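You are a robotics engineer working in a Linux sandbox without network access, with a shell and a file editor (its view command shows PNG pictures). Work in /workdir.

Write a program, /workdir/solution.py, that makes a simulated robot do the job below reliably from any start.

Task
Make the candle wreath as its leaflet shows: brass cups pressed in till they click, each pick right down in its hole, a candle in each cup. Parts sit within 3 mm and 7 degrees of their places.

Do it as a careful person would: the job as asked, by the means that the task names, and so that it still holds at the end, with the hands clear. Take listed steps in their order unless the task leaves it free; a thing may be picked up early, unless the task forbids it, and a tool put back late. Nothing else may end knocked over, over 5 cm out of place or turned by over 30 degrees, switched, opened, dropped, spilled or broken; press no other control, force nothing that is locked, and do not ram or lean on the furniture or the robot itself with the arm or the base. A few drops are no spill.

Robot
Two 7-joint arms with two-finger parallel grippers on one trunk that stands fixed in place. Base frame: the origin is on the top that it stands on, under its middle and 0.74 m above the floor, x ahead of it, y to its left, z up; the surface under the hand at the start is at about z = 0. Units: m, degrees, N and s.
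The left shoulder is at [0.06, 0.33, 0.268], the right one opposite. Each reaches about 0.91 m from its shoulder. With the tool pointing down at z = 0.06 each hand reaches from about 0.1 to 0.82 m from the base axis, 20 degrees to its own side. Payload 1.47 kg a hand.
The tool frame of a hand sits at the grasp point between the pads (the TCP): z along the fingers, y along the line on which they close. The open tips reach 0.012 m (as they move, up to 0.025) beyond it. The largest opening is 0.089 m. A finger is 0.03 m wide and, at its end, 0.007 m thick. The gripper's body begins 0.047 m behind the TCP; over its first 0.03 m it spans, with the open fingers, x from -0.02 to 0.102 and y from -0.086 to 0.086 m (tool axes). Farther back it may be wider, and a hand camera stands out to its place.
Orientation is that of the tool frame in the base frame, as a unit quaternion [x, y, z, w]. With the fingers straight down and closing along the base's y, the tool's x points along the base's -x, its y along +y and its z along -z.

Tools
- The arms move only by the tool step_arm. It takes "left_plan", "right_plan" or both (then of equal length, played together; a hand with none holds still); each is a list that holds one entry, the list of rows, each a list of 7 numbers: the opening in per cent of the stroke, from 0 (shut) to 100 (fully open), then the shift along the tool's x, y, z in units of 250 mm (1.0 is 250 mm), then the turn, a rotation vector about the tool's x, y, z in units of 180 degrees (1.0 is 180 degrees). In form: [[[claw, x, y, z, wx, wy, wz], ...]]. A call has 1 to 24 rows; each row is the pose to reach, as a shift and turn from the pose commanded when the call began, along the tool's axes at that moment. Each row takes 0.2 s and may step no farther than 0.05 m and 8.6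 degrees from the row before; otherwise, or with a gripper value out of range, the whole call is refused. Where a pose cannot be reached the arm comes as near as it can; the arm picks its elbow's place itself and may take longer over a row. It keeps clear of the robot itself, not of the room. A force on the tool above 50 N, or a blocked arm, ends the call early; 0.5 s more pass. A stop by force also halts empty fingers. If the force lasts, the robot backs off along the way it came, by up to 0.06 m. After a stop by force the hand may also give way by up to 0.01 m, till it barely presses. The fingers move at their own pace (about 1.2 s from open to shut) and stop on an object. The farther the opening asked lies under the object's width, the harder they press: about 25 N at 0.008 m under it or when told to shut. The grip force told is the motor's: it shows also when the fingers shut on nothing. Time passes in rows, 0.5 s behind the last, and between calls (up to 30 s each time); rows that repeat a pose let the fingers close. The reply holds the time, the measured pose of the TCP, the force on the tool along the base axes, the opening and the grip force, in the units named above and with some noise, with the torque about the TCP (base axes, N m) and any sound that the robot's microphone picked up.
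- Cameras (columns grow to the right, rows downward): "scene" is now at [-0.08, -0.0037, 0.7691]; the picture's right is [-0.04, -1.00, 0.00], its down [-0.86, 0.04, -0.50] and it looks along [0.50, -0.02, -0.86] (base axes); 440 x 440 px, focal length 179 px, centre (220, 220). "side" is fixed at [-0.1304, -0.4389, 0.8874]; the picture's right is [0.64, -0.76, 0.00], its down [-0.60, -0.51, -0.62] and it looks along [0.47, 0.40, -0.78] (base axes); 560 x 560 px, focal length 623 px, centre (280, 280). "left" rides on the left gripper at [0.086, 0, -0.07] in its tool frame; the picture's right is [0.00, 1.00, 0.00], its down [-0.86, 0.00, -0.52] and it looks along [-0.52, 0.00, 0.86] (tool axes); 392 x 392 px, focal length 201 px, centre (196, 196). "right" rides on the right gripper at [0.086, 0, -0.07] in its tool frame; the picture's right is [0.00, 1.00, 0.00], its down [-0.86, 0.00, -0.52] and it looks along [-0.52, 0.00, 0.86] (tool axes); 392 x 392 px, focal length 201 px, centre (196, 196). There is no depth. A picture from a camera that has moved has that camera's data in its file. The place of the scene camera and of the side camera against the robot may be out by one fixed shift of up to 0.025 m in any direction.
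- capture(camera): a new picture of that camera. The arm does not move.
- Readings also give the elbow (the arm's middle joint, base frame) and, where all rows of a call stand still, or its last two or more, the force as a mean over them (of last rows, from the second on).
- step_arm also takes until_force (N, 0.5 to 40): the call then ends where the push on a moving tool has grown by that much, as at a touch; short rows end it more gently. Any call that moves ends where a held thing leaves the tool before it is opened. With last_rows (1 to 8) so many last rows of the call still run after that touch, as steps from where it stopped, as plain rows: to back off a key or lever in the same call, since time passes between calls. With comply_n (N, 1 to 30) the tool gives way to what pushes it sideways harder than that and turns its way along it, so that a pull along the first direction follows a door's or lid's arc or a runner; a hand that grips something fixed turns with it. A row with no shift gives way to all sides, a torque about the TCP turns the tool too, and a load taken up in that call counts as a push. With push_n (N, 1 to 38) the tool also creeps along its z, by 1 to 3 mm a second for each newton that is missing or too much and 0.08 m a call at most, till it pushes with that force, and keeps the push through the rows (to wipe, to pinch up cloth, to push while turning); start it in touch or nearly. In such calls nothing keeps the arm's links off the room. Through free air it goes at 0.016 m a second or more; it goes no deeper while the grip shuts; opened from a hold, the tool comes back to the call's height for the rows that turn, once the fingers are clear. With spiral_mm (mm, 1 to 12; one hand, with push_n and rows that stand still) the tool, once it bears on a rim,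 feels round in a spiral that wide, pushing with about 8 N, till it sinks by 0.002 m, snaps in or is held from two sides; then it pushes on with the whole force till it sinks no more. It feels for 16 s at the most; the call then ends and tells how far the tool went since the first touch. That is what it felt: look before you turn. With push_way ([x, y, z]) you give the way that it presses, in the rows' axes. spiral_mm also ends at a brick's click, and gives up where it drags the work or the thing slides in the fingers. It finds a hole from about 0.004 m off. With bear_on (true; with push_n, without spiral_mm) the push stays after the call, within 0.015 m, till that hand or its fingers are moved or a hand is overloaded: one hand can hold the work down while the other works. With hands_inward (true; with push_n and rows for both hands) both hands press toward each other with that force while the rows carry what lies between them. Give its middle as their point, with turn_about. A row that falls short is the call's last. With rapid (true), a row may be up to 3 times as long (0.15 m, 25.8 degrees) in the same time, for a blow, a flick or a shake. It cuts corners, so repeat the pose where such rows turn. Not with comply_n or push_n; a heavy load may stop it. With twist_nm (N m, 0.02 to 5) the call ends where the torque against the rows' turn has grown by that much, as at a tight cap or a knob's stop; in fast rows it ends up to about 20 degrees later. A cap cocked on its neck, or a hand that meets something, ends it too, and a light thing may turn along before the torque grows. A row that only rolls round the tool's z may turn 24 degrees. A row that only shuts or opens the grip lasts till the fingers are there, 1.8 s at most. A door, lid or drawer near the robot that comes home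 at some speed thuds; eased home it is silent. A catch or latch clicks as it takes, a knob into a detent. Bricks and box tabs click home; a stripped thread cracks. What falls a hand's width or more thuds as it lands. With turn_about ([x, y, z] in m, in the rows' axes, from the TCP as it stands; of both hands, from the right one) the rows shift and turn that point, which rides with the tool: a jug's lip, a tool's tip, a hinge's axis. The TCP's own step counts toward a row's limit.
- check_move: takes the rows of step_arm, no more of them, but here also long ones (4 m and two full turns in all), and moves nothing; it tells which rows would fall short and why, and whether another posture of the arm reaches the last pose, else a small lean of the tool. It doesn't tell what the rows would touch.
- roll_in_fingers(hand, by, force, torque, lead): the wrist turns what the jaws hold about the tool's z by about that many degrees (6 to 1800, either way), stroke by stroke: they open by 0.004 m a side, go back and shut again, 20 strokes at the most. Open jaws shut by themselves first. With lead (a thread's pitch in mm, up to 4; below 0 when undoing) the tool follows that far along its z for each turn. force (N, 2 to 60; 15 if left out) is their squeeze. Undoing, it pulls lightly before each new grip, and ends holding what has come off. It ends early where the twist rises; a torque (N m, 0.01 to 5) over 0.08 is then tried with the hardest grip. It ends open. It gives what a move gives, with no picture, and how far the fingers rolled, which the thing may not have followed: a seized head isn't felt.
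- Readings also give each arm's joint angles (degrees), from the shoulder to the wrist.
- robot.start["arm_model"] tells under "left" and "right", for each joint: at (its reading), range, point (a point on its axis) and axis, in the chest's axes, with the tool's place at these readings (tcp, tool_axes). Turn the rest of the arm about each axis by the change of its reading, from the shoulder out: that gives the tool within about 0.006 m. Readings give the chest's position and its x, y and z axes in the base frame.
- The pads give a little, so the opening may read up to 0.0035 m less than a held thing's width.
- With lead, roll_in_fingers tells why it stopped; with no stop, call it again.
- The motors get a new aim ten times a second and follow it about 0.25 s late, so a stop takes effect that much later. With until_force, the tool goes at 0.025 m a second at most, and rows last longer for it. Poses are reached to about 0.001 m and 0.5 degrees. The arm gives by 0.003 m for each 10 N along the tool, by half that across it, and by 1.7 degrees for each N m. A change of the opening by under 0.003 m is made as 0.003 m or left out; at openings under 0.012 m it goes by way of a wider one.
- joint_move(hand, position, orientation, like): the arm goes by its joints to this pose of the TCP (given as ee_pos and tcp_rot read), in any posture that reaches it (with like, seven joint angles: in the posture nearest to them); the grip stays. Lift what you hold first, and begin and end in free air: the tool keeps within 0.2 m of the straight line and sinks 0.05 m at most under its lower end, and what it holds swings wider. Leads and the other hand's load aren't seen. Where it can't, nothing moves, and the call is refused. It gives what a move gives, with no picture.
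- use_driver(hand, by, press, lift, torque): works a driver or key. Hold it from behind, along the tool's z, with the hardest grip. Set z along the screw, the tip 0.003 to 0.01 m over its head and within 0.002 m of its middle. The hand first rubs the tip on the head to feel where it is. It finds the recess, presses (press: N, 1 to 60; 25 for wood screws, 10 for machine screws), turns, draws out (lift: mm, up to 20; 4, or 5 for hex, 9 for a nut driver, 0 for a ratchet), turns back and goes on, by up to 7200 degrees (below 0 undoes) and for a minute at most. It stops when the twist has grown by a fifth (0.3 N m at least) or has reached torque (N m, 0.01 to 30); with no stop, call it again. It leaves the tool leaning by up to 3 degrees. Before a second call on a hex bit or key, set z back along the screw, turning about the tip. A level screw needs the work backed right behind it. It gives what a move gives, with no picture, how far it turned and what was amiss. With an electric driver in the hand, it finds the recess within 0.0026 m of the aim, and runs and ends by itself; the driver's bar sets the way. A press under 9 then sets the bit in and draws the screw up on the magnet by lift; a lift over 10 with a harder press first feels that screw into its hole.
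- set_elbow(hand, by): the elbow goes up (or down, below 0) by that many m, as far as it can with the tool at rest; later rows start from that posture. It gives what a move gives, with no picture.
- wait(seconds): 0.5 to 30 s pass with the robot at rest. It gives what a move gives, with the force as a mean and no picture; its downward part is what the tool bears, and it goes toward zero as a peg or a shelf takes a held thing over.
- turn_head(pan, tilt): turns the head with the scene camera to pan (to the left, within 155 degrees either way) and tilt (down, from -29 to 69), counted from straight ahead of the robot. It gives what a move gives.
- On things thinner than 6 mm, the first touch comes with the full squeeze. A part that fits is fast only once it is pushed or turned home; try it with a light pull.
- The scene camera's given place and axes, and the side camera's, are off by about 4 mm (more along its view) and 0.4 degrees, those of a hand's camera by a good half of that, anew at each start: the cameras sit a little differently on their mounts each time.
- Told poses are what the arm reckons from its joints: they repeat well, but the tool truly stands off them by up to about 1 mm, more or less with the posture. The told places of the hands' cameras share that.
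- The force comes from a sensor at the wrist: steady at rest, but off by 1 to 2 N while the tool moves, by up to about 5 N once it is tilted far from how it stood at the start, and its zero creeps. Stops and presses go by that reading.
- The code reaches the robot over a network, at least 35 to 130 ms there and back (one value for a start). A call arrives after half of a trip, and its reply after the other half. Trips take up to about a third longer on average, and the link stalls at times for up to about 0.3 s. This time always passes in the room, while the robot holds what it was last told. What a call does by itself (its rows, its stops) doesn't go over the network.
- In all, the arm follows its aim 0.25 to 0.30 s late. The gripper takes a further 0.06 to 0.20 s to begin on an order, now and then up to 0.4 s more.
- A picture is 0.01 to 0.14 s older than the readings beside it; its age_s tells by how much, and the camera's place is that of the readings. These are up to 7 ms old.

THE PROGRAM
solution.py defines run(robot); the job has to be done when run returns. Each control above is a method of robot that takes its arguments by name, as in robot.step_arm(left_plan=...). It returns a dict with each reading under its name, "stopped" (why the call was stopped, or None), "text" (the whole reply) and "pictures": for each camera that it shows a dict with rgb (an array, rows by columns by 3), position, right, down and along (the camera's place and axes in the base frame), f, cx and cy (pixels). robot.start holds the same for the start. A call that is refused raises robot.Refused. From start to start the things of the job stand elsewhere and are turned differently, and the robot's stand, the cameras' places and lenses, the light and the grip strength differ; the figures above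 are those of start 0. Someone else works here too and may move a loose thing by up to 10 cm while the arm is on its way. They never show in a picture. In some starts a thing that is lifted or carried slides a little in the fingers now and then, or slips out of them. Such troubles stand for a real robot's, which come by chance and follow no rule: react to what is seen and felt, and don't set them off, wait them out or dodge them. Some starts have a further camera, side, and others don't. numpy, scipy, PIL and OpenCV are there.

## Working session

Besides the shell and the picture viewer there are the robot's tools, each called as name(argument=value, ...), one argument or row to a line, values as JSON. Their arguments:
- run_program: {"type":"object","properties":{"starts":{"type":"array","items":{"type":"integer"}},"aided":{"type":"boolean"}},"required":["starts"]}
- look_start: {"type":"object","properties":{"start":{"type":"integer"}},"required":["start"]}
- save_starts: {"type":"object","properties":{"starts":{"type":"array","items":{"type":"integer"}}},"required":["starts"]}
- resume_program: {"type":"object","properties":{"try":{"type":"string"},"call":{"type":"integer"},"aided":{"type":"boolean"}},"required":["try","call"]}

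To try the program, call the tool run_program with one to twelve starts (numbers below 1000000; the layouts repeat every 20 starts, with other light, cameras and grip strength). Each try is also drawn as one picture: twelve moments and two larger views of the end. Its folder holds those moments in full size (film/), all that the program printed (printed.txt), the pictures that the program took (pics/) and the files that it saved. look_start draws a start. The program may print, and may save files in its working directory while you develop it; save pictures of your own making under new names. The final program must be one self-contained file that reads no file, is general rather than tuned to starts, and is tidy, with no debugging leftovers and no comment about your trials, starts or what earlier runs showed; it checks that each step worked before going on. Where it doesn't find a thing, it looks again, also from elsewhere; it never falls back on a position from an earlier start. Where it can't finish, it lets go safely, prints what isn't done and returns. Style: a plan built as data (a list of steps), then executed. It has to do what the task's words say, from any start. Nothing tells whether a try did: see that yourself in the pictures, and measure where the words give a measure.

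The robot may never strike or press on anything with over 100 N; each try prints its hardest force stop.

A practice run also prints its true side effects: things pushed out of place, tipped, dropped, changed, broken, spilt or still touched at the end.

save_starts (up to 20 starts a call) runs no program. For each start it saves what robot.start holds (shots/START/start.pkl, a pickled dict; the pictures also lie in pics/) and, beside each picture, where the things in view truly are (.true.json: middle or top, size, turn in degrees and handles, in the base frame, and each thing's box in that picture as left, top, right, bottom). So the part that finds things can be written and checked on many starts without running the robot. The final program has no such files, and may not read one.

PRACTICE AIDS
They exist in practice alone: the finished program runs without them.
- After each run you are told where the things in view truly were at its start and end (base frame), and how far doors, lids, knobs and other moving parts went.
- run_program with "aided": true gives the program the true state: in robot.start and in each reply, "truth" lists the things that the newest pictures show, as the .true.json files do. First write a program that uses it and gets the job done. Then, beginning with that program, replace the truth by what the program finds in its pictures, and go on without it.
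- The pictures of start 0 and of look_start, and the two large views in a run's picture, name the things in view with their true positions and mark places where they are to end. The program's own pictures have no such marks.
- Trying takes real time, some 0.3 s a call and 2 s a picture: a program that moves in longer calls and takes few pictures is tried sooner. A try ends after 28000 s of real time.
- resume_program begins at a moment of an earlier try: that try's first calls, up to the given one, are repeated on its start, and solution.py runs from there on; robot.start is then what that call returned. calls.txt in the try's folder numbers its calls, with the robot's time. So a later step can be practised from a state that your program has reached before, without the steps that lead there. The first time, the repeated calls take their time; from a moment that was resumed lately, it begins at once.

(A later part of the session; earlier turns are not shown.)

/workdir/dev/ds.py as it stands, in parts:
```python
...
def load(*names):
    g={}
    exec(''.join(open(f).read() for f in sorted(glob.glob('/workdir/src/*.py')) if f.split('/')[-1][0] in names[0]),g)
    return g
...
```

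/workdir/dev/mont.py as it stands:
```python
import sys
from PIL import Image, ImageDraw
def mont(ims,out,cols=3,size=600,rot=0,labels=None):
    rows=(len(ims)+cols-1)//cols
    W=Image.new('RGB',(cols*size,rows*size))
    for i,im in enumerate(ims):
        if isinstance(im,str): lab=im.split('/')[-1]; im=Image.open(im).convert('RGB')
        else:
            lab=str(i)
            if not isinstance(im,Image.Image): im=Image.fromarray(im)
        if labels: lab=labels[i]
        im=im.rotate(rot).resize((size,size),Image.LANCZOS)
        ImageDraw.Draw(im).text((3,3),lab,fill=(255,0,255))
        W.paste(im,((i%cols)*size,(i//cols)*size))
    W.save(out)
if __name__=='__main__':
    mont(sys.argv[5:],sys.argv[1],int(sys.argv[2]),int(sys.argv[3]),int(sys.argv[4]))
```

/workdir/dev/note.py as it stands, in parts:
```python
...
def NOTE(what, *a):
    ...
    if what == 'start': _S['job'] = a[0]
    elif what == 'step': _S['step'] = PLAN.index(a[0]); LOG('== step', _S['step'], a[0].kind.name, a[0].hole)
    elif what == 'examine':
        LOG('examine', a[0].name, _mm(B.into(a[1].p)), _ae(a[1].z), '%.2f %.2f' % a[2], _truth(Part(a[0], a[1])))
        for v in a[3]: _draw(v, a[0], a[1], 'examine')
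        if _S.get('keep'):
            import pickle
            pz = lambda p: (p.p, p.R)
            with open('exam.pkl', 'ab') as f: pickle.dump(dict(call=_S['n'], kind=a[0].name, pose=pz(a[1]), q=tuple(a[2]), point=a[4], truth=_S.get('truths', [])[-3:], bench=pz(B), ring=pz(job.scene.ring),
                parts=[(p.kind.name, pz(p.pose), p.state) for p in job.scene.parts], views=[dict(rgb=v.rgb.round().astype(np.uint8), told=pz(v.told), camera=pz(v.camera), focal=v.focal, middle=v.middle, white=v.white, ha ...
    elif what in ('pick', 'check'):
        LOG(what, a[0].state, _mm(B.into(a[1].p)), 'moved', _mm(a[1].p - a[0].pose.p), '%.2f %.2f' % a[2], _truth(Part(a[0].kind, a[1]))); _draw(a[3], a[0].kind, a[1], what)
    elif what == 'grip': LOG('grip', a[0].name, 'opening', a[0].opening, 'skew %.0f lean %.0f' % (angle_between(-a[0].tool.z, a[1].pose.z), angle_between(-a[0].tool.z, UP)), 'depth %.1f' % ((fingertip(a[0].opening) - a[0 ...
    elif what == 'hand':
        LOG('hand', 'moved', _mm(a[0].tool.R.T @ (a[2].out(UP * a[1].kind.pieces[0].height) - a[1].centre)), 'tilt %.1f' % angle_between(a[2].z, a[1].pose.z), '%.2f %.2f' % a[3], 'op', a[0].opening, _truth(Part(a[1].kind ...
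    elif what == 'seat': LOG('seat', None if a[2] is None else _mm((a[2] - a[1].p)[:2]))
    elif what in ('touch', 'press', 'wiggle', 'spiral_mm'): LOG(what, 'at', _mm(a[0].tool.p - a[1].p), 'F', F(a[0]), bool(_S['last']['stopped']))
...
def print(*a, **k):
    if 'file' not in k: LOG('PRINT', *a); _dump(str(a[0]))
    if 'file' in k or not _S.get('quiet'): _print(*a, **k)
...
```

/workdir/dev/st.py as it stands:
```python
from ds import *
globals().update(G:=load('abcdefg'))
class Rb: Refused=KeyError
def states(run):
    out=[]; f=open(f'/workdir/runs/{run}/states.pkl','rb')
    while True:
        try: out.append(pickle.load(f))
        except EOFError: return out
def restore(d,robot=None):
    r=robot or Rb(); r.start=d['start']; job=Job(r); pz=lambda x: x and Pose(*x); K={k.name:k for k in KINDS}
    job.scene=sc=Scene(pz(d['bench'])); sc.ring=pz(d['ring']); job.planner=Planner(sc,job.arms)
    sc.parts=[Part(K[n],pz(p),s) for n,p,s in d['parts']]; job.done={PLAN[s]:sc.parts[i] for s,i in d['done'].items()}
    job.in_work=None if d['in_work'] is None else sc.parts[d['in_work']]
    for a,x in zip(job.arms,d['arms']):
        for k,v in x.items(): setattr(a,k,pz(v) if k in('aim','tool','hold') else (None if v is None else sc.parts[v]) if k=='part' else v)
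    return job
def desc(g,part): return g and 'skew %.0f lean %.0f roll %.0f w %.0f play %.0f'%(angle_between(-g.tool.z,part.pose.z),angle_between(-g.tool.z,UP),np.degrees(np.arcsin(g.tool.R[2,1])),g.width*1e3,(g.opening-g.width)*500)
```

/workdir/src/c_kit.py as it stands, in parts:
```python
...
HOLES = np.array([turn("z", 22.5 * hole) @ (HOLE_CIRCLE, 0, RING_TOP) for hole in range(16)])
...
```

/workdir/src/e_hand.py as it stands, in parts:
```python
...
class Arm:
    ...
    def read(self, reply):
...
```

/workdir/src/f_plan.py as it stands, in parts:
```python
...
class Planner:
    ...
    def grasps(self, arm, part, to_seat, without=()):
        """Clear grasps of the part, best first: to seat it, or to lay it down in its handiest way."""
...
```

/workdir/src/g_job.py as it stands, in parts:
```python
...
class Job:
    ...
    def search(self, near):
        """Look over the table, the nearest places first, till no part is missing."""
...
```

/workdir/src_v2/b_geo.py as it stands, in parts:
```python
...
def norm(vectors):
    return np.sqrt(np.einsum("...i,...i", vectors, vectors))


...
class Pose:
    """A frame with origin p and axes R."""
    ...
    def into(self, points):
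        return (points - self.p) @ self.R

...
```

```bash
cd /workdir; cat > dev/t40.py <<'E'
import re,glob,sys
rows=[]
for f in sorted(glob.glob('/workdir/runs/%s/log.txt'%sys.argv[1])):
    L=open(f).read().split('\n'); cur=None
    for l in L:
        m=re.search(r'== step (\d+) (.*) (\d+)$',l)
        if m: step=m.groups()
        if ' pick ' in l[:22] and 'moved' in l: st=l.split()[3]
        m=re.search(r'grip (\w+) opening (\S+) skew (\d+) lean (\d+)',l)
        if m: g=m.groups()
        m=re.search(r'\] hand moved \((.*?)\) tilt (\S+) (\S+) (\S+).*?(TRUE-est \((.*?)\) tilt (\d+))?$',l)
        if m: cur=dict(run=f.split('/')[-2][4:],step=step,st=st,g=g,hand=m.group(1),true=m.group(6),tilt=m.group(7),n=0,spoil=False,seat='',t0=None,chk=None); rows.append(cur)
        if cur is None: continue
        if 'SPOIL' in l: cur['spoil']=True
        m=re.search(r'\] seat (.*)',l)
        if m: cur['seat']=m.group(1)
        m=re.search(r'touch at \((.*?)\)',l)
        if m:
            cur['n']+=1
            if cur['t0'] is None: cur['t0']=m.group(1)
        m=re.search(r'check loose.*moved \((.*?)\) (\S+) (\S+)(.*)',l)
        if m: cur['chk']=m.groups()
for r in rows:
    z=float(r['t0'].split()[2]) if r['t0'] else -1
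    if (z>5 or r['n']>1 or len(sys.argv)>2) : print(r['run'],r['step'][1][:5],r['step'][2],r['st'],r['g'][0][0],'sk',r['g'][2],'hand',r['hand'],'true',r['true'],'tilt',r['tilt'],'seat',r['seat'],'SP' if r['spoil'] else '','t0',r['t0'],'n',r['n'])
print(len(rows))
E
python dev/t40.py '013*'
```

```text
start20 brass 2 loose l sk 0 hand -0.0 -0.1 3.3 true None tilt None seat (-0.0 0.0)  t0 0.5 -1.5 8.0 n 1
start20 brass 6 loose l sk 6 hand 0.2 -0.1 2.6 true None tilt None seat (-0.5 -0.3) SP t0 0.1 -0.9 10.7 n 16
start20 brass 10 loose r sk 36 hand 2.7 0.0 -4.9 true None tilt None seat None  t0 0.4 1.0 18.8 n 19
start20 sunfl 0 racked r sk 0 hand 0.3 0.3 -1.4 true 0.7 1.0 -1.1 tilt 1 seat (-0.8 1.1)  t0 -0.0 0.0 17.3 n 1
start20 sunfl 8 loose r sk 36 hand 1.0 0.1 1.3 true 0.3 0.7 -0.5 tilt 3 seat None  t0 0.5 0.6 19.5 n 7
start20 pompo 12 loose l sk 18 hand 0.7 0.2 1.7 true 0.6 0.1 0.4 tilt 1 seat (1.9 -0.8)  t0 0.2 -0.3 17.1 n 1
start22 brass 6 loose l sk 6 hand 0.3 -0.3 2.4 true None tilt None seat (0.6 -0.1)  t0 0.1 0.1 7.7 n 1
start22 brass 10 loose r sk 0 hand -0.3 0.4 0.9 true None tilt None seat (-0.9 -1.8) SP t0 0.7 0.4 12.0 n 5
start22 brass 14 loose r sk 18 hand 0.4 -0.0 -2.5 true None tilt None seat (-1.6 -0.5) SP t0 -0.8 0.4 5.2 n 1
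start22 boxwo 7 racked l sk 6 hand -0.1 -0.1 -0.2 true -0.2 -1.0 -0.0 tilt 0 seat (-0.7 1.7)  t0 0.1 -0.2 15.8 n 1
start22 eucal 13 loose l sk 42 hand 2.0 -0.2 -2.9 true -1.4 -0.8 -7.3 tilt 2 seat None  t0 -0.0 -0.7 24.3 n 1
start22 pompo 12 loose l sk 42 hand 3.7 -0.4 -4.4 true -1.5 -0.6 -8.5 tilt 1 seat None SP t0 0.5 0.5 25.7 n 13
start22 pompo 12 loose r sk 42 hand -0.2 0.1 -0.3 true 0.4 0.8 -1.8 tilt 5 seat None  t0 0.2 -0.1 19.2 n 4
start27 boxwo 7 racked r sk 0 hand -0.2 0.1 0.4 true 0.1 -0.9 -0.4 tilt 0 seat (-1.5 1.1) SP t0 0.3 0.6 18.2 n 1
start27 eucal 13 loose r sk 42 hand -0.5 -0.0 -0.5 true 0.9 0.9 -1.5 tilt 3 seat (-0.7 -1.4)  t0 0.6 0.4 18.5 n 5
start27 sunfl 8 loose r sk 41 hand -0.7 0.0 -0.8 true -0.0 1.7 -1.9 tilt 3 seat None  t0 0.3 0.7 17.7 n 19
start27 sunfl 8 loose r sk 36 hand 0.1 0.1 -0.5 true 0.3 -1.6 -2.4 tilt 3 seat None  t0 0.5 0.6 20.0 n 7
start27 sunfl 8 loose l sk 36 hand 2.2 -0.2 2.9 true -1.1 0.3 0.6 tilt 3 seat None  t0 0.3 -0.3 20.7 n 19
start27 sunfl 8 loose l sk 36 hand 2.2 -0.2 2.9 true -1.2 0.3 -0.1 tilt 2 seat None SP t0 0.1 -0.4 21.0 n 11
start27 candl 6 racked l sk 0 hand 0.0 0.2 2.1 true -0.6 -0.6 0.2 tilt 0 seat (0.6 1.2)  t0 -0.8 0.2 13.0 n 1
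start29 brass 6 racked l sk 0 hand -0.3 0.2 0.0 true None tilt None seat (-0.1 -0.7)  t0 -0.1 0.2 8.8 n 1
start29 brass 14 loose r sk 0 hand -0.1 -0.1 1.0 true None tilt None seat (-0.5 0.7)  t0 -0.1 0.1 7.5 n 1
start29 eucal 13 loose l sk 42 hand 2.2 0.7 -4.9 true 0.4 1.1 -7.0 tilt 0 seat None  t0 0.0 -0.3 6.7 n 1
start29 sunfl 8 loose r sk 42 hand -0.8 0.0 -0.9 true -0.1 0.8 -2.1 tilt 2 seat None  t0 0.4 0.1 18.3 n 6
start31 brass 2 loose l sk 12 hand 0.3 -0.1 1.0 true None tilt None seat (-0.2 1.0)  t0 0.1 -0.7 8.0 n 1
start31 eucal 1 racked l sk 6 hand 0.3 -0.2 0.3 true 0.2 -0.7 0.1 tilt 0 seat (-0.7 -0.0) SP t0 0.1 -0.2 17.4 n 2
start31 boxwo 11 loose r sk 36 hand -1.2 0.0 1.0 true 0.3 1.0 1.2 tilt 1 seat None  t0 0.0 0.4 16.8 n 1
start31 eucal 9 loose r sk 42 hand 1.4 -0.3 1.6 true 0.5 0.1 0.8 tilt 2 seat (1.1 -1.6)  t0 -0.2 1.3 15.9 n 1
start31 sunfl 8 loose r sk 42 hand 1.1 0.7 -2.0 true -0.1 -0.1 -2.5 tilt 3 seat None  t0 0.2 -0.6 18.6 n 1
start31 sunfl 8 racked r sk 0 hand 0.3 -0.5 1.6 true 0.1 0.8 -0.2 tilt 1 seat (0.9 -3.9) SP t0 0.2 0.9 18.1 n 9
start31 pompo 4 loose l sk 18 hand 0.9 -0.2 2.6 true 1.2 -0.5 0.6 tilt 1 seat (-1.6 2.5)  t0 0.8 -0.1 17.5 n 10
start31 pompo 12 loose r sk 42 hand 2.6 -0.0 -4.2 true 0.7 -0.2 -6.8 tilt 2 seat None  t0 0.4 -0.7 7.3 n 1
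start32 brass 6 loose l sk 1 hand -0.1 -0.0 2.7 true None tilt None seat (0.1 0.4)  t0 0.1 0.2 7.4 n 1
start32 boxwo 3 racked l sk 6 hand -0.4 -0.5 0.3 true -1.7 0.3 0.4 tilt 0 seat (-1.0 2.4) SP t0 -0.0 0.5 17.7 n 5
start32 eucal 13 loose r sk 42 hand 2.7 0.4 -3.2 true -1.4 0.3 -5.7 tilt 2 seat None  t0 1.1 1.1 5.3 n 1
start32 pompo 12 loose r sk 36 hand 2.8 0.3 -4.0 true -2.1 0.9 -7.6 tilt 1 seat None  t0 0.1 -0.1 25.0 n 2
start34 brass 6 loose l sk 6 hand 0.2 0.1 2.5 true None tilt None seat (-0.4 -0.3)  t0 0.1 0.2 8.1 n 1
start34 brass 14 loose r sk 0 hand -0.3 0.2 0.3 true None tilt None seat (0.4 1.8) SP t0 0.5 0.4 12.4 n 7
start34 boxwo 15 loose r sk 42 hand -0.3 0.0 -0.4 true 0.1 -2.2 -1.1 tilt 1 seat (-1.4 2.4) SP t0 0.2 -0.2 18.6 n 6
start34 eucal 13 loose l sk 36 hand 2.2 0.2 2.9 true 0.0 -0.5 0.6 tilt 1 seat (-3.0 -0.8)  t0 0.6 -0.2 20.7 n 2
start34 sunfl 0 racked l sk 0 hand 0.3 -0.4 0.6 true 1.2 1.4 0.8 tilt 2 seat (1.3 0.4)  t0 0.0 -0.5 14.5 n 1
start34 sunfl 8 loose r sk 36 hand 1.1 0.3 1.3 true 0.4 -0.2 -0.2 tilt 4 seat None  t0 0.6 0.4 19.2 n 7
start36 brass 2 racked l sk 0 hand -0.2 -0.3 0.3 true None tilt None seat (0.4 -1.1)  t0 0.7 -0.1 9.6 n 1
start36 brass 6 racked l sk 0 hand -0.3 -0.4 -0.8 true None tilt None seat (0.2 0.1) SP t0 0.2 0.0 12.7 n 4
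start36 brass 10 loose r sk 24 hand 0.3 0.3 -2.2 true None tilt None seat None  t0 0.7 1.0 10.7 n 1
start36 boxwo 3 racked l sk 6 hand -0.4 -0.4 0.8 true 0.6 0.6 0.6 tilt 1 seat (0.5 -2.4)  t0 -0.4 0.5 14.4 n 1
start36 eucal 13 loose l sk 36 hand -0.1 -0.0 -0.2 true -1.6 -0.3 -2.5 tilt 1 seat (-0.1 -2.5)  t0 -0.5 -1.1 19.1 n 1
start36 sunfl 8 racked l sk 0 hand 0.2 0.0 -0.6 true -0.9 0.7 -0.6 tilt 2 seat (0.7 -1.9) SP t0 -0.1 -0.5 18.6 n 10
start36 sunfl 8 loose r sk 42 hand 0.9 -0.4 1.6 true 0.6 3.3 -1.2 tilt 14 seat None  t0 0.2 0.2 19.0 n 9
start36 sunfl 8 loose r sk 42 hand -2.2 0.1 -2.4 true -0.6 2.4 -3.2 tilt 10 seat None  t0 0.4 -0.3 17.8 n 7
start36 candl 10 racked r sk 0 hand 0.0 -0.2 3.3 true 0.5 -0.8 1.4 tilt 1 seat (0.1 1.6) SP t0 -0.1 -0.2 18.3 n 9
start37 brass 2 loose r sk 18 hand 0.0 0.0 0.0 true None tilt None seat (-0.2 1.4) SP t0 0.3 0.5 11.6 n 10
start37 brass 14 loose l sk 42 hand 1.7 -0.1 -3.0 true None tilt None seat None  t0 -1.3 -1.8 6.7 n 1
start37 eucal 1 racked l sk 0 hand 0.0 -0.2 -1.1 true 1.1 0.6 -1.3 tilt 0 seat (0.9 -1.9)  t0 0.4 -0.6 17.9 n 2
start37 sunfl 8 loose r sk 42 hand 1.1 -0.1 -0.9 true 0.3 -1.1 -2.8 tilt 2 seat None SP t0 0.7 0.5 19.9 n 1
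start37 pompo 4 loose l sk 42 hand 3.2 0.4 -6.4 true 0.8 2.3 -8.6 tilt 1 seat None  t0 -0.1 -0.5 8.7 n 1
start39 brass 14 loose r sk 0 hand -0.1 0.1 1.4 true None tilt None seat (-0.2 0.0)  t0 -0.1 -0.1 7.7 n 1
start39 eucal 9 racked r sk 0 hand 0.2 -0.1 0.5 true -0.2 -0.4 0.6 tilt 1 seat (-0.2 -0.8)  t0 0.1 0.4 15.4 n 1
start39 sunfl 8 loose r sk 36 hand 0.7 0.0 0.9 true -0.7 0.3 -0.9 tilt 2 seat None SP t0 -0.3 -0.3 19.5 n 2
start39 pompo 12 loose r sk 42 hand -0.1 0.1 -0.2 true 0.2 0.2 -1.7 tilt 2 seat None  t0 -0.9 -0.3 16.7 n 1
start39 candl 6 racked r sk 0 hand 0.1 0.2 0.5 true 0.8 0.5 1.1 tilt 0 seat (-0.6 0.0) SP t0 0.2 0.8 17.8 n 10
start39 candl 10 loose l sk 0 hand 0.1 -0.5 2.6 true 0.2 -0.7 1.4 tilt 0 seat (-0.2 1.2) SP t0 -0.3 0.2 16.6 n 3
210
```

```bash
cd /workdir; sed -n '470,480p' runs/013_start36/calls.txt | cut -c1-400; grep -rn "torque" runs/00[1-7]*/printed.txt runs/00[1-7]*/log.txt 2>/dev/null | head -20 | cut -c1-250; ls dev
```

```text
470 901.5 s step_arm
471 904.4 s step_arm
472 907.6 s joint_move
473 907.7 s capture
474 911.4 s step_arm
475 913.6 s step_arm
476 917.6 s step_arm
477 918.5 s step_arm
478 919.4 s step_arm
479 921.0 s step_arm
480 925.0 s step_arm
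runs/002_start0/printed.txt:8:left_torque: [-0.05, -0.01, 0.0]
runs/002_start0/printed.txt:16:right_torque: [-0.02, -0.03, 0.01]
runs/002_start0/printed.txt:29:dict_keys(['stopped', 'text', 't', 'left_ee_pos', 'left_tcp_rot', 'left_ft_force', 'left_torque', 'left_opening', 'left_grip_force', 'left_joint angles', 'left_elbow', 'right_ee_pos', 'right_tcp_rot', 'right_ft_force', 
runs/003_start0/printed.txt:8:left_torque: [-0.02, -0.01, 0.0]
runs/003_start0/printed.txt:16:right_torque: [-0.03, -0.03, 0.0]
D.pkl
D2.pkl
E.pkl
cases.py
d0_left.npy
ds.py
ex.py
ex2.py
ex3.py
ex4.py
ex5.py
ex6.py
ex7.py
ex8.py
ex_lib.py
explore_base.py
fit0.pkl
fit1.pkl
geo1.py
geo2.py
geo3.py
kin.py
mont.py
note.py
room.py
samples.pkl
st.py
t1.py
t10.py
t11.py
t12.py
t13.py
t14.py
t15.py
t16.py
t17.py
t18.py
t2.py
t20.py
t21.py
t22.py
t23.py
t24.py
t25.py
t26.py
t27.py
t28.py
t29.py
t3.py
t30.py
t31.py
t32.py
t33.py
t34.py
t35.py
t36.py
t4.py
t40.py
t5.py
t6.py
t7.py
t8.py
t9.py
```

```bash
cd /workdir; python dev/t40.py '012*'; python dev/t40.py '008*'; grep -h "inspect" runs/013_start20/log.txt | cut -c1-120
```

```text
start21 brass 6 loose l sk 0 hand -0.1 -0.3 2.5 true None tilt None seat (0.1 -0.0)  t0 0.2 0.3 8.0 n 1
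start21 brass 14 loose r sk 6 hand -0.1 0.1 -0.3 true None tilt None seat (-1.1 1.7)  t0 0.0 0.1 8.4 n 1
start21 eucal 9 racked r sk 0 hand 0.3 0.5 -0.4 true 1.1 1.0 0.0 tilt 1 seat (-1.9 -0.4)  t0 1.0 -0.5 16.5 n 1
start21 sunfl 8 loose r sk 30 hand 0.7 -0.1 0.8 true 0.2 1.2 -1.0 tilt 4 seat None  t0 0.0 0.3 17.9 n 1
start21 pompo 4 racked l sk 0 hand 0.2 0.1 -1.8 true -1.5 0.3 -1.7 tilt 0 seat (1.4 0.3)  t0 1.3 -0.0 16.7 n 1
start21 pompo 12 loose r sk 36 hand 0.4 -0.1 0.6 true 2.7 -0.2 -0.3 tilt 1 seat (-0.7 -0.1)  t0 0.6 -0.1 18.5 n 1
start23 brass 6 loose l sk 6 hand 0.1 0.2 1.4 true None tilt None seat (-0.3 0.2)  t0 0.3 -0.2 7.7 n 1
start23 brass 10 loose r sk 18 hand -0.3 -0.2 0.3 true None tilt None seat (1.7 0.8)  t0 -0.6 0.5 7.8 n 1
start23 pompo 4 loose l sk 18 hand 1.2 0.1 3.5 true -1.9 -0.2 1.6 tilt 1 seat (-0.8 -0.5)  t0 -0.4 -0.2 19.8 n 1
start23 pompo 4 loose l sk 18 hand 0.3 0.0 0.8 true -2.7 -0.3 1.1 tilt 8 seat (-0.1 -0.0)  t0 0.3 -0.3 16.9 n 1
start25 boxwo 7 loose r sk 18 hand -1.0 0.3 1.7 true 0.4 1.1 1.3 tilt 2 seat (-1.8 -0.0)  t0 0.7 -0.6 15.5 n 1
start25 sunfl 0 racked l sk 0 hand 0.2 0.6 -1.6 true -1.1 -1.3 -1.8 tilt 1 seat (2.2 0.0)  t0 0.4 0.2 17.2 n 1
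start26 sunfl 0 loose l sk 24 hand 0.7 0.2 1.3 true 1.1 -1.5 1.3 tilt 6 seat (1.6 -2.4)  t0 0.2 0.0 16.4 n 1
start26 pompo 12 loose l sk 36 hand 0.2 0.3 0.3 true 0.4 0.9 -1.1 tilt 1 seat None  t0 0.1 0.4 19.0 n 1
start28 brass 2 loose l sk 12 hand -0.1 -0.4 -1.3 true None tilt None seat (1.6 0.8)  t0 0.2 -0.1 10.8 n 1
start28 boxwo 15 loose l sk 42 hand 0.0 0.0 0.0 true 0.2 -0.2 -0.6 tilt 0 seat (1.6 -0.2)  t0 -0.3 0.4 16.4 n 1
start28 eucal 5 racked l sk 0 hand 0.2 -0.5 -0.7 true 0.4 0.7 -0.6 tilt 0 seat (-0.1 0.4)  t0 1.0 0.0 18.9 n 1
start28 sunfl 0 loose l sk 24 hand 0.6 -0.5 1.0 true -0.9 -2.1 0.2 tilt 7 seat (3.8 0.1)  t0 0.5 -0.1 17.4 n 1
start28 sunfl 0 loose l sk 24 hand -0.4 0.1 -1.0 true -1.8 -1.8 -0.1 tilt 6 seat (-0.1 0.1)  t0 0.5 -0.2 17.4 n 1
start28 sunfl 0 loose l sk 24 hand -0.7 0.9 -1.5 true 0.8 0.3 -0.0 tilt 3 seat None  t0 0.5 0.2 18.3 n 1
start28 sunfl 8 loose r sk 42 hand 0.2 -0.0 -1.7 true 2.0 -0.0 -4.3 tilt 2 seat None  t0 0.6 0.7 21.5 n 1
start28 sunfl 8 loose r sk 42 hand -2.3 0.0 0.6 true 5.2 -8.1 4.0 tilt 30 seat None  t0 0.6 0.5 12.0 n 1
start28 sunfl 8 loose r sk 30 hand 0.2 -0.1 0.1 true 0.9 1.8 -0.9 tilt 3 seat None  t0 -1.1 -0.2 16.6 n 1
start30 brass 10 racked r sk 0 hand -0.4 0.0 0.9 true None tilt None seat (-1.0 1.0)  t0 -0.2 -0.1 7.3 n 1
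start30 brass 14 loose r sk 30 hand 1.7 0.3 -3.7 true None tilt None seat None  t0 0.1 -0.5 7.2 n 1
start30 eucal 5 racked l sk 6 hand 0.2 0.1 -0.5 true -0.7 -0.2 -0.5 tilt 0 seat (0.0 0.1)  t0 0.5 -0.0 15.9 n 1
start30 sunfl 8 loose l sk 18 hand 1.0 -0.2 2.1 true 0.1 -1.6 1.0 tilt 0 seat (1.3 -0.5)  t0 -0.2 -0.2 16.8 n 1
start33 brass 2 loose l sk 0 hand -0.4 -0.1 -0.3 true None tilt None seat (0.3 -0.9)  t0 0.3 -0.6 9.8 n 1
start33 sunfl 8 loose r sk 30 hand -0.0 0.1 -0.4 true 0.4 2.2 -0.6 tilt 8 seat None  t0 0.5 0.1 18.5 n 1
start35 brass 14 loose r sk 0 hand 0.0 0.1 -0.0 true None tilt None seat (0.1 0.1)  t0 -0.5 0.9 8.1 n 1
135
start24 brass 10 loose r sk 24 hand 0.8 -0.1 -2.3 true None tilt None seat None  t0 0.4 1.1 11.3 n 1
start38 brass 6 loose l sk 0 hand -0.6 -0.0 -0.3 true None tilt None seat (-0.0 0.1)  t0 0.2 -0.6 11.6 n 1
start38 brass 10 racked r sk 0 hand -0.2 0.1 0.2 true None tilt None seat (1.2 -0.6)  t0 0.1 0.0 8.4 n 1
68
[1094 2008] inspect brass cup 2 0.91/0.44 0.94/0.43 0.85/0.56 0.83/0.68
[1094 2008] inspect brass cup 6 0.90/0.43 0.78/0.69 0.83/0.67 0.94/0.33
[1094 2008] inspect brass cup 10 0.83/0.69 0.81/0.69 0.89/0.43 0.93/0.46
[1094 2008] inspect brass cup 14 0.86/0.67 0.96/0.47 0.90/0.54 0.91/0.44
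[1094 2008] inspect boxwood pick 3 0.87/0.58 0.84/0.27 0.87/0.90 0.94/0.90
[1094 2008] inspect boxwood pick 7 0.89/0.20 0.92/0.86 0.94/0.87 0.93/0.71
[1094 2008] inspect boxwood pick 11 0.94/0.92 0.95/0.31 0.92/0.62 0.91/0.62
[1094 2008] inspect boxwood pick 15 0.97/0.36 0.94/0.57 0.90/0.37 0.96/0.26
[1094 2008] inspect eucalyptus pick 1 0.66/0.18 0.86/0.60 0.92/0.82 0.93/0.39
[1094 2008] inspect eucalyptus pick 5 0.87/0.61 0.87/0.46 0.90/0.90 0.87/0.47
[1094 2008] inspect eucalyptus pick 9 0.91/0.46 0.95/0.93 0.82/0.16 0.84/0.53
[1094 2008] inspect eucalyptus pick 13 0.94/0.94 0.81/0.24 0.91/0.60 0.94/0.84
[1094 2008] inspect sunflower pick 0 0.89/0.49 0.86/0.62 0.89/0.85 0.88/0.23
[1094 2008] inspect sunflower pick 8 0.83/0.48 0.88/0.84 0.89/0.89 0.89/0.61
[1094 2008] inspect pompom pick 4 0.76/0.47 0.79/0.47 0.90/0.84 0.91/0.88
[1094 2008] inspect pompom pick 12 0.93/0.90 0.87/0.48 0.79/0.49 0.87/0.70
[1094 2008] inspect candle 2 0.84/0.92 0.87/0.92 0.87/0.88 0.78/0.32
[1094 2008] inspect candle 6 0.89/0.91 0.84/0.92 0.84/0.90 0.86/0.55
[1094 2008] inspect candle 10 0.83/0.92 0.81/0.92 0.88/0.91 0.83/0.97
[1094 2008] inspect candle 14 0.84/0.92 0.88/0.93 0.85/0.92 0.00/0.05
```

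```bash
cd /workdir; grep -B8 -m1 "no way to take" runs/013_start27/log.txt | cut -c1-170; grep -B8 -m1 "no way to take" runs/013_start34/log.txt | cut -c1-170;  grep -B8 -m1 "no way to take" runs/013_start37/log.txt | cut -c1-170; grep -n "candle" runs/013_start27/log.txt | tail -40 | cut -c1-170; ls runs/013_start27/film
```

```text
[246 456] pick racked (-104.0 210.6 28.0) moved (1.0 0.6 0.0) 0.97 0.97  TRUE-est (-1.5 -1.1 0.2) tilt 0
[249 462] grip left opening 0.037 skew 6 lean 6 depth 8.8 F [0.1, -1.1, 0.2]
[251 467] DROP boxwood pick f 0.76 (7.5 133.2 158.2)
[252 469]    ! step_arm None heard thud stopped None
[253 470] PRINT Setback: dropped on purpose.
[253 470] == step 4 boxwood pick 3
[264 485] examine boxwood pick (7.1 153.1 15.4) az168 el25.2 0.96 0.98  TRUE-est (0.3 0.4 1.5) tilt 70
[264 485] stem 0.00 0.00
[264 485] PRINT Setback: there is no way to take the boxwood pick.
[677 1222] check loose (-77.7 -79.8 41.1) moved (0.1 -0.4 2.1) 0.90 0.95  TRUE-est (-0.4 -1.2 -2.1) tilt 0
[677 1222] == step 19 candle 14
[680 1225] pick racked (107.8 -279.2 9.0) moved (2.8 0.8 -0.0) 0.93 0.97  TRUE-est (-1.4 -1.2 0.0) tilt 0
[683 1231] grip right opening 0.0216 skew 0 lean 0 depth 12.1 F [0.3, 0.6, 0.6]
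[685 1236] DROP candle f 0.54 (104.4 -173.8 163.6)
[687 1239] PRINT Setback: dropped on purpose.
[687 1239] == step 19 candle 14
[702 1260] examine candle (166.4 -172.4 18.9) az89 el-0.4 0.96 0.70  TRUE-est (0.4 -1.8 1.4) tilt 90
[702 1260] PRINT Setback: there is no way to take the candle.
[495 879] == step 11 eucalyptus pick 13
[500 888] pick loose (-25.5 504.7 17.5) moved (1.2 -0.2 -0.2) 0.92 1.00  TRUE-est (-3.1 3.0 0.7) tilt 90
[503 894] grip left opening 0.0356 skew 36 lean 55 depth 9.4 F [-0.1, 0.0, -1.0]
[507 902] DROP eucalyptus pick f 0.80 (111.1 34.7 147.2)
[509 904] PRINT Setback: dropped on purpose.
[509 904] == step 11 eucalyptus pick 13
[525 925] examine eucalyptus pick (158.1 5.8 21.4) az84 el11.5 0.91 0.87  TRUE-est (1.0 1.4 -1.7) tilt 70
[525 925] stem 0.00 0.05
[525 925] PRINT Setback: there is no way to take the eucalyptus pick.
398:[1022 1987] == step 16 candle 2
401:[1031 2001] DROP candle f 0.65 (93.0 123.4 167.2)
404:[1033 2004] == step 16 candle 2
405:[1045 2021] examine candle (94.1 125.4 9.7) az-167 el89.8 0.95 0.97  TRUE-est (-1.4 -0.0 -0.7) tilt 0
412:[1059 2047] == step 17 candle 6
415:[1067 2059] DROP candle f 0.00 (105.8 279.2 147.3)
417:[1069 2061] == step 17 candle 6
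418:[1081 2078] examine candle (105.6 279.7 10.4) az-15 el89.4 0.93 0.94  TRUE-est (-1.4 -0.2 -1.4) tilt 0
426:[1096 2107] == step 18 candle 10
429:[1106 2127] DROP candle f 1.00 (-76.0 -80.0 177.1)
431:[1108 2130] == step 18 candle 10
433:[1116 2141] == step 18 candle 10
435:[1122 2150] == step 18 candle 10
437:[1128 2158] == step 18 candle 10
439:[1134 2167] == step 18 candle 10
441:[1140 2176] == step 18 candle 10
443:[1146 2184] == step 18 candle 10
445:[1152 2193] == step 19 candle 14
447:[1158 2202] == step 19 candle 14
449:[1164 2211] == step 19 candle 14
451:[1170 2220] == step 19 candle 14
453:[1176 2230] == step 19 candle 14
455:[1182 2238] == step 19 candle 14
457:[1188 2247] == step 19 candle 14
459:[1194 2256] == step 19 candle 14
462:[1201 2266] PRINT Not done: the candle at hole 10.
463:[1201 2266] PRINT Not done: the candle at hole 14.
00_0s.png
01_54s.png
02_110s.png
03_220s.png
04_345s.png
05_537s.png
06_746s.png
07_921s.png
08_1136s.png
09_1562s.png
10_1926s.png
11_2267s.png
```

View /workdir/runs/013_start37/film.png

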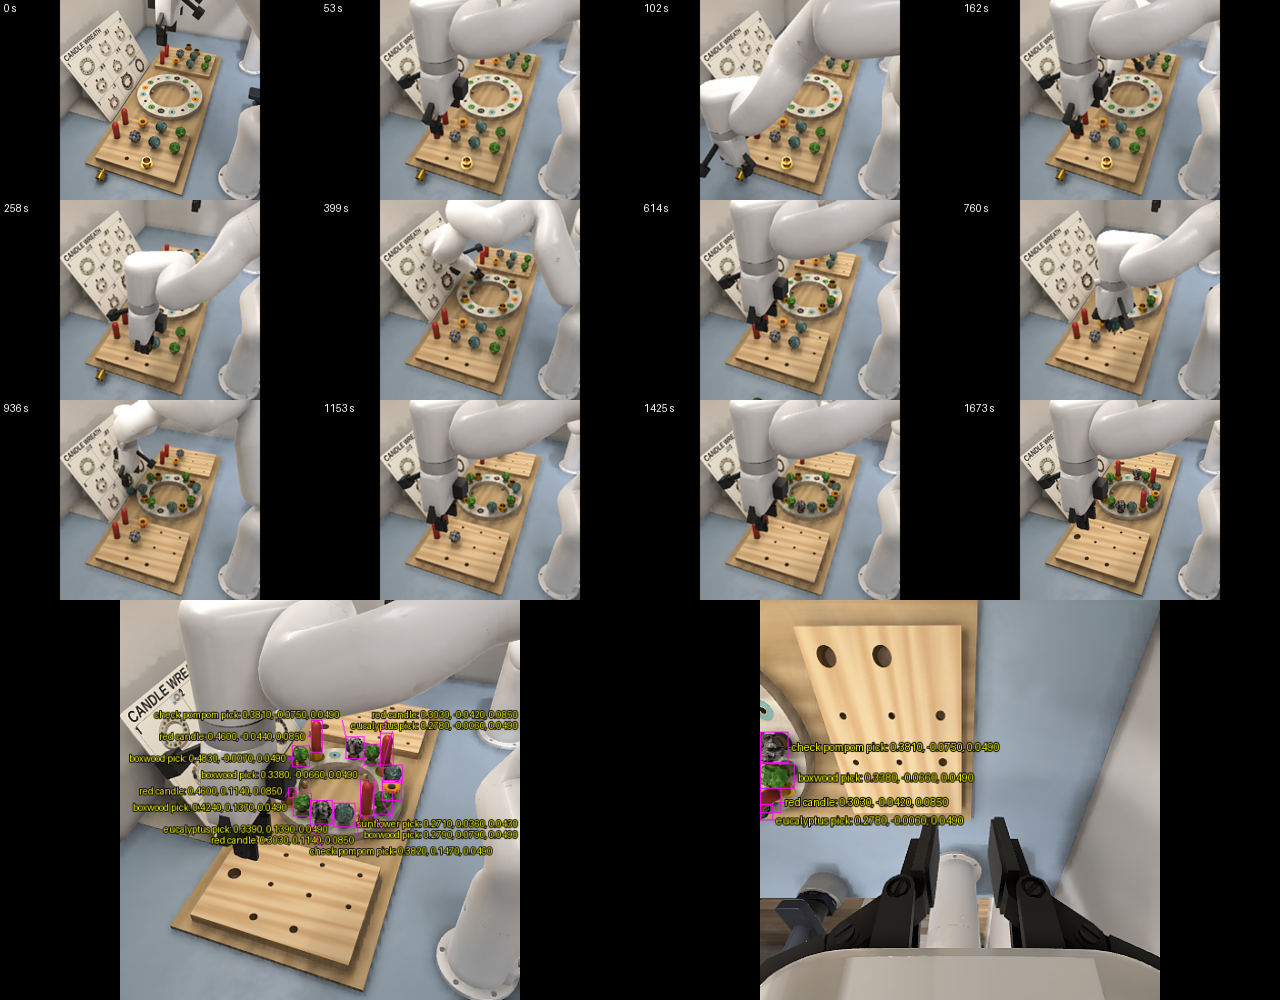

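```bash
cd /workdir; export OMP_NUM_THREADS=1; sed -n '425,463p' runs/013_start27/log.txt | cut -c1-150 | head -16; cat dev/ds.py | head -30; cat > dev/t41.py <<'E'
from st import *
import time
for run in ('013_start27','013_start34','013_start37'):
    S=[d for d in states(run) if 'no way to take' in d['tag']]
    d=S[0]; job=restore(d); part=job.in_work; B=job.scene.bench
    print(run,part.kind.name,part.state,(B.into(part.centre)*1e3).round(1),(B.R.T@part.pose.z).round(2),'bench',B.p.round(3))
    for p in job.scene.parts:
        if p is not part and norm(p.centre-part.centre)<0.1: print('    near',p.kind.name,p.state,(B.into(p.centre)*1e3).round(0))
    for arm in job.arms:
        t=time.time(); g=next(job.planner.grasps(arm,part,False),None); print(arm.name,desc(g,part),time.time()-t)
        g=next(job.planner.grasps(arm,part,False,job.scene.parts),None); print(arm.name,'no parts',desc(g,part))
E
python dev/t41.py
```

```text
[1096 2107] check loose (-77.3 77.9 38.8) moved (-0.6 0.1 -0.2) 0.90 0.95  TRUE-est (-1.2 0.6 0.2) tilt 0
[1096 2107] == step 18 candle 10
[1101 2116] pick racked (104.9 -210.3 9.0) moved (-0.1 -0.3 0.0) 0.94 0.95  TRUE-est (-0.8 -0.4 0.0) tilt 0
[1104 2122] grip right opening 0.0221 skew 0 lean 0 depth 12.5 F [0.1, 0.0, 0.3]
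[1106 2127] DROP candle f 1.00 (-76.0 -80.0 177.1)
[1108 2130] PRINT Setback: dropped on purpose.
[1108 2130] == step 18 candle 10
[1116 2141] PRINT Setback: no room to look at a part.
[1116 2141] == step 18 candle 10
[1122 2150] PRINT Setback: no room to look at a part.
[1122 2150] == step 18 candle 10
[1128 2158] PRINT Setback: no room to look at a part.
[1128 2158] == step 18 candle 10
[1134 2167] PRINT Setback: no room to look at a part.
[1134 2167] == step 18 candle 10
[1140 2176] PRINT Setback: no room to look at a part.
import glob,pickle,sys,time,numpy as np,cv2
sys.path.insert(0,'/workdir'); sys.path.insert(0,'/workdir/dev')
from mont import mont
np.set_printoptions(precision=2,suppress=True,linewidth=170)
def load(*names):
    g={}
    exec(''.join(open(f).read() for f in sorted(glob.glob('/workdir/src/*.py')) if f.split('/')[-1][0] in names[0]),g)
    return g
FILES=sorted(glob.glob('/workdir/runs/00[34]*/log.pkl'))
def draw(view,kind,pose,half=None,size=300):
    c=view.project(pose.out(np.array([0,0,kind.pieces[0].height*0.6]))); dist=np.linalg.norm(pose.p-view.camera.p)
    half=half or int((0.07 if kind.name=='candle' else 0.042)*view.focal/dist); m=np.round(c)
    im=cv2.getRectSubPix(view.rgb,(2*half+1,2*half+1),(float(m[0]),float(m[1]))); k=size/(2*half+1)
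    im=cv2.resize((255*np.clip(im/255.,0,1)**0.7).astype(np.uint8),(size,size),interpolation=cv2.INTER_CUBIC)
    for pc in kind.pieces:
        uv=(view.project(pose.out(pc.points))-m+half+.5)*k-.5
        cv2.polylines(im,[cv2.convexHull((uv*16).astype(np.int32))],True,(255,0,255),1,cv2.LINE_AA,4)
    return im
def azel(z): return round(np.degrees(np.arctan2(z[1],z[0]))),round(np.degrees(np.arcsin(np.clip(z[2],-1,1))),1)
013_start27 boxwood pick unsure [-20.4 158.5  28.6] [-0.89  0.17  0.43] bench [0.38 0.04 0.  ]
    near eucalyptus pick racked [-35. 210.  59.]
    near sunflower pick racked [ 35. 210.  60.]
left None 3.8395073413848877
left no parts None
right None 3.720061779022217
right no parts None
013_start34 candle loose [ 166.6 -119.2   18.6] [ 0.    1.   -0.01] bench [0.38 0.04 0.  ]
    near brass cup placed [ 79. -79.  45.]
left None 5.118057012557983
left no parts None
right None 5.401025056838989
right no parts None
013_start37 eucalyptus pick unsure [161.2  36.   27.6] [0.1  0.98 0.2 ] bench [0.38 0.04 0.  ]
    near brass cup placed [80. 80. 45.]
    near eucalyptus pick placed [104.  44.  63.]
left None 3.3460350036621094
left no parts None
right None 3.1233441829681396
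right no parts None
```

```bash
cd /workdir; export OMP_NUM_THREADS=1; grep -l "where it was" runs/*/log.txt; python - <<'E'
import json,glob,collections
c=collections.Counter()
for f in glob.glob('shots/*/pics/*.true.json')+glob.glob('shots/*/*.true.json'):
    d=json.load(open(f)); T=d if isinstance(d,list) else d.get('things',d)
    for t in T: c[t['name']]+=1
print(c)
E
cat > dev/t42.py <<'E'
from st import *
import glob,re
for f in sorted(glob.glob('/workdir/runs/013*/exam.pkl')):
    run=f.split('/')[-2]; S=states(run); B=Pose(*S[-1]['bench']); R=Pose(*S[-1]['ring'])
    L=open(f.replace('exam.pkl','log.txt')).read().split('\n'); step=None; pts={}
    for l in L:
        m=re.search(r'== step (\d+) (.*) (\d+)$',l)
        if m: step=int(m.group(3))
        m=re.search(r'check loose \((.*?)\).*TRUE-est \((.*?)\) tilt 0',l)
        if m:
            p=np.array(m.group(1).split(),float)+np.array(m.group(2).split(),float); d=p[:2]-HOLES[step][:2]*1e3; u=HOLES[step][:2]/0.111
            pts[len(pts)]='%d:(%.0f %.0f)'%(step,*d)
    print(run,(B.into(R.p)*1e3).round(1),' '.join(pts.values()))
E
python dev/t42.py
```

```text
runs/008_start21/log.txt
runs/011_start23/log.txt
runs/012_start21/log.txt
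runs/012_start25/log.txt
runs/012_start28/log.txt
runs/012_start30/log.txt
Counter({'red candle': 320, 'boxwood pick': 320, 'eucalyptus pick': 320, 'sunflower pick': 160, 'check pompom pick': 160})
013_start20 [0.6 0.8 0. ] 3:(-1 2) 7:(-2 2) 11:(-1 1) 15:(-1 2) 1:(-2 2) 5:(-2 1) 9:(-0 2) 13:(-1 2) 0:(-1 2) 8:(0 0) 4:(-2 1) 12:(0 1) 2:(-0 2) 6:(-1 1) 10:(0 1) 14:(1 2)
013_start22 [-2.4 -1.1  0. ] 3:(0 -2) 7:(0 0) 11:(-2 0) 15:(-2 -2) 1:(0 -5) 5:(1 -2) 9:(-2 -1) 13:(-4 -4) 0:(-0 -5) 8:(-0 -0) 8:(-1 -0) 4:(2 -3) 12:(-4 -2) 2:(1 -4) 6:(1 -1) 10:(-2 0) 14:(-3 -4)
013_start27 [ 1.8 -0.7  0. ] 3:(-0 -0) 7:(-0 -1) 11:(-1 -1) 1:(-0 -1) 5:(-0 -0) 9:(-0 -0) 13:(-1 -1) 0:(-1 -1) 8:(-1 0) 4:(0 -1) 12:(-2 -1) 2:(-0 -1) 6:(-0 0)
013_start29 [-0.1 -0.6  0. ] 3:(0 -0) 7:(1 -1) 11:(1 -0) 15:(1 0) 1:(1 0) 5:(0 1) 9:(1 -1) 13:(1 0) 0:(1 -0) 8:(0 -0) 4:(-0 0) 12:(2 0) 2:(1 1) 6:(0 1) 10:(1 -1) 14:(0 -0)
013_start31 [0.6 1.1 0. ] 3:(-0 0) 7:(-0 -1) 11:(1 -1) 15:(-0 1) 1:(-0 0) 5:(-1 -1) 11:(1 -1) 9:(1 -1) 0:(0 1) 8:(-1 -2) 8:(0 -2) 4:(-1 -0) 12:(2 -0) 2:(-0 0) 6:(-0 -1) 10:(1 -1) 14:(1 0)
013_start32 [-0.4 -1.3  0. ] 3:(-1 0) 7:(-0 -2) 11:(0 -2) 15:(0 0) 1:(-0 0) 5:(-1 -1) 9:(-0 -2) 13:(1 -1) 0:(0 -0) 8:(-1 -1) 4:(-2 -0) 12:(0 -0) 12:(-0 -0) 2:(-1 0) 6:(-0 -1) 10:(-0 -1) 14:(1 -1)
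013_start34 [ 0.7 -0.9  0. ] 3:(-2 -1) 7:(-1 -1) 11:(0 -1) 15:(-1 -1) 1:(-0 -1) 5:(-1 -1) 9:(0 -2) 13:(-1 -1) 0:(-0 -2) 8:(1 -2) 4:(-1 -1) 12:(-0 -2) 2:(-0 -1) 6:(-0 -1) 10:(0 -3)
013_start36 [ 1.2 -0.8  0. ] 3:(0 -2) 7:(1 -1) 11:(2 -1) 15:(1 -1) 1:(1 -2) 5:(0 -0) 9:(1 -1) 13:(1 -1) 0:(2 -1) 8:(2 -1) 8:(1 -2) 4:(1 -1) 12:(0 -1) 2:(1 -0) 6:(1 -1) 10:(-0 -1) 14:(1 -1)
013_start37 [1.6 0.7 0. ] 3:(2 -0) 7:(2 2) 11:(2 2) 15:(1 1) 1:(2 1) 5:(2 2) 9:(1 2) 0:(2 1) 8:(2 1) 8:(3 1) 4:(3 1) 12:(2 1) 2:(3 1) 6:(2 1) 10:(2 2) 14:(3 -0)
013_start39 [-0.1  0.9  0. ] 3:(0 -1) 7:(0 0) 11:(0 -1) 15:(0 0) 1:(0 -1) 5:(0 -1) 9:(0 -1) 13:(0 -1) 0:(1 -0) 8:(-0 -0) 4:(-0 -0) 12:(1 -0) 2:(0 -1) 6:(0 -0) 6:(0 0) 10:(0 0) 14:(0 0)
```

```bash
cd /workdir; for f in $(grep -l "where it was" runs/*/log.txt); do echo "== $f"; grep -B4 -A4 "where it was" $f | cut -c1-160; done | head -120
```

```text
== runs/008_start21/log.txt
[167 382] PRINT Hole 14: the right arm was stopped on its way.
[170 391] lay (4.5 -498.4 13.8) az119 el44.0 off 0.3 lean 54 F [0.2, 0.6, 0.9]
[179 405] examine brass cup (5.6 -501.1 9.7) az114 el44.4 0.82 0.96
[182 412] pick held (53.2 -414.7 18.4) moved (0.0 0.3 0.0) 0.00 0.99 
[182 412] PRINT Hole 14: the brass cup isn't where it was.
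[194 434] examine brass cup (31.9 -527.2 9.6) az118 el45.3 0.89 0.89
[197 439] pick loose (4.6 -501.0 9.6) moved (-1.0 0.1 -0.1) 0.94 0.89 
[200 445] grip right opening 0.0288 skew 6 lean 40 F [-1.1, -0.9, -0.3]
[204 451] hand moved (-0.1 0.1 -0.3) tilt 0.1 0.99 0.83 op 0.0288 
== runs/011_start23/log.txt
[71 150] PRINT Hole 6: it found no way there; nothing moved.
[75 172] lay (0.4 500.1 12.5) az-89 el44.0 off -1.0 lean 44 F [1.0, -0.1, 0.5]
[84 186] examine brass cup (-1.5 503.6 9.8) az-90 el44.0 0.88 0.96
[87 193] pick held (-26.8 416.2 23.7) moved (-0.0 -0.3 0.0) 0.00 0.99 
[87 193] PRINT Hole 6: the brass cup isn't where it was.
[97 208] examine brass cup (12.6 546.5 10.4) az73 el44.4 0.87 0.96
[100 217] pick loose (-1.6 503.2 9.7) moved (-0.1 -0.3 -0.1) 0.91 0.96 
[103 222] grip left opening 0.0292 skew 6 lean 40 F [-0.9, -0.6, 0.1]
[107 228] hand moved (0.1 -0.1 1.9) tilt 0.1 0.98 0.82 op 0.0292 
== runs/012_start21/log.txt
[84 155] PRINT Hole 2: dropped on purpose.
[84 155] == step 0 brass cup 2
[98 175] examine sunflower pick (84.9 -323.6 36.8) az-121 el18.6 0.86 0.95  TRUE-est (1.8 0.7 0.7) tilt 71
[101 184] pick loose (85.2 -322.9 36.5) moved (0.3 0.7 -0.3) 0.59 0.84  TRUE-est (1.4 0.0 0.9) tilt 71
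[101 184] PRINT Hole 2: the sunflower pick isn't where it was.
[101 184] == step 0 brass cup 2
[109 194] examine sunflower pick (84.0 -323.8 33.8) az-121 el23.2 0.68 0.94  TRUE-est (2.5 0.8 2.8) tilt 71
[112 202] pick loose (83.9 -324.0 33.8) moved (-0.0 -0.1 -0.0) 0.89 0.94  TRUE-est (2.5 0.9 2.8) tilt 71
[115 208] grip right opening 0.0376 skew 72 lean 5 F [-0.1, -0.3, 0.6]
--
[628 1160] PRINT Hole 0: dropped on purpose.
[628 1160] == step 12 sunflower pick 0
[647 1187] examine sunflower pick (129.1 129.8 14.9) az10 el24.3 0.87 0.94  TRUE-est (-2.8 -0.2 1.6) tilt 71
[650 1194] pick loose (129.1 129.5 14.8) moved (0.0 -0.2 -0.1) 0.54 0.36  TRUE-est (-2.8 0.0 1.6) tilt 71
[650 1194] PRINT Hole 0: the sunflower pick isn't where it was.
[650 1194] == step 12 sunflower pick 0
[661 1208] examine sunflower pick (129.1 129.6 14.4) az11 el24.9 0.85 0.94  TRUE-est (-2.7 -0.2 2.0) tilt 71
[667 1223] pick loose (129.5 129.5 14.2) moved (0.4 -0.1 -0.1) 0.54 0.35  TRUE-est (-3.1 -0.0 2.1) tilt 71
[667 1223] PRINT Hole 0: the sunflower pick isn't where it was.
[667 1223] == step 12 sunflower pick 0
[678 1237] examine sunflower pick (129.3 129.4 14.5) az11 el24.8 0.83 0.94  TRUE-est (-3.0 -0.0 1.9) tilt 71
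[681 1245] pick loose (128.6 128.9 14.7) moved (-0.7 -0.5 0.2) 0.92 0.94  TRUE-est (-2.3 0.5 1.8) tilt 71
[684 1252] grip left opening 0.0379 skew 84 lean 22 F [0.7, -0.2, -0.9]
== runs/012_start25/log.txt
[593 1148] == step 14 pompom pick 4
[605 1163] examine pompom pick (75.1 342.3 35.9) az-132 el18.2 0.83 0.97  TRUE-est (-13.7 -22.4 16.9) tilt 134
[605 1163] stem 0.00 0.01
[608 1169] pick unsure (74.9 342.6 35.8) moved (-0.2 0.3 -0.0) 0.60 0.92  TRUE-est (-13.5 -22.6 16.9) tilt 134
[608 1169] PRINT Hole 4: the pompom pick isn't where it was.
[608 1169] == step 14 pompom pick 4
[617 1184] examine pompom pick (76.4 341.1 35.5) az-135 el18.6 0.84 0.97  TRUE-est (-14.3 -21.9 17.1) tilt 134
[617 1184] stem 0.00 0.01
[620 1190] pick unsure (76.1 340.7 35.5) moved (-0.3 -0.4 -0.0) 0.73 0.96  TRUE-est (-14.0 -21.5 17.1) tilt 134
== runs/012_start28/log.txt
[563 1117] PRINT Hole 8: the sunflower pick doesn't sit right.
[563 1117] == step 13 sunflower pick 8
[571 1128] examine sunflower pick (-95.4 -27.7 39.3) az122 el20.8 0.66 0.64  TRUE-est (2.1 -0.5 0.8) tilt 72
[574 1138] pick loose (-95.3 -28.3 39.4) moved (0.1 -0.6 0.1) 0.13 0.25  TRUE-est (1.9 0.1 0.7) tilt 72
[574 1138] PRINT Hole 8: the sunflower pick isn't where it was.
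[574 1138] == step 13 sunflower pick 8
[583 1151] examine sunflower pick (-95.7 -27.7 38.8) az121 el21.6 0.67 0.66  TRUE-est (2.2 -0.5 1.1) tilt 72
[589 1168] pick loose (-96.0 -27.3 39.0) moved (-0.3 0.4 0.1) 0.81 0.80  TRUE-est (2.6 -0.9 1.0) tilt 72
[592 1175] grip right opening 0.0389 skew 72 lean 4 F [-0.4, 0.8, 0.2]
== runs/012_start30/log.txt
[547 1036] lay (106.2 443.8 9.5) az119 el-0.1 off -1.6 lean 3 F [-0.6, 0.1, 0.6]
[556 1049] examine candle (105.8 443.9 9.8) az119 el-0.0 0.95 1.00  TRUE-est (0.0 0.1 1.2) tilt 90
[556 1049] == step 16 candle 2
[561 1060] pick racked (108.0 283.2 9.0) moved (3.0 3.2 0.0) 0.83 0.97  TRUE-est (-0.7 -0.4 1.0) tilt 6
[561 1060] PRINT Hole 2: the candle isn't where it was.
[561 1060] == step 16 candle 2
[568 1070] examine candle (108.4 286.4 95.2) az-99 el-83.3 0.94 0.96  TRUE-est (-0.1 1.6 6.5) tilt 6
[568 1070] PRINT Hole 2: there is no way to take the candle.
[568 1070] == step 16 candle 2
```

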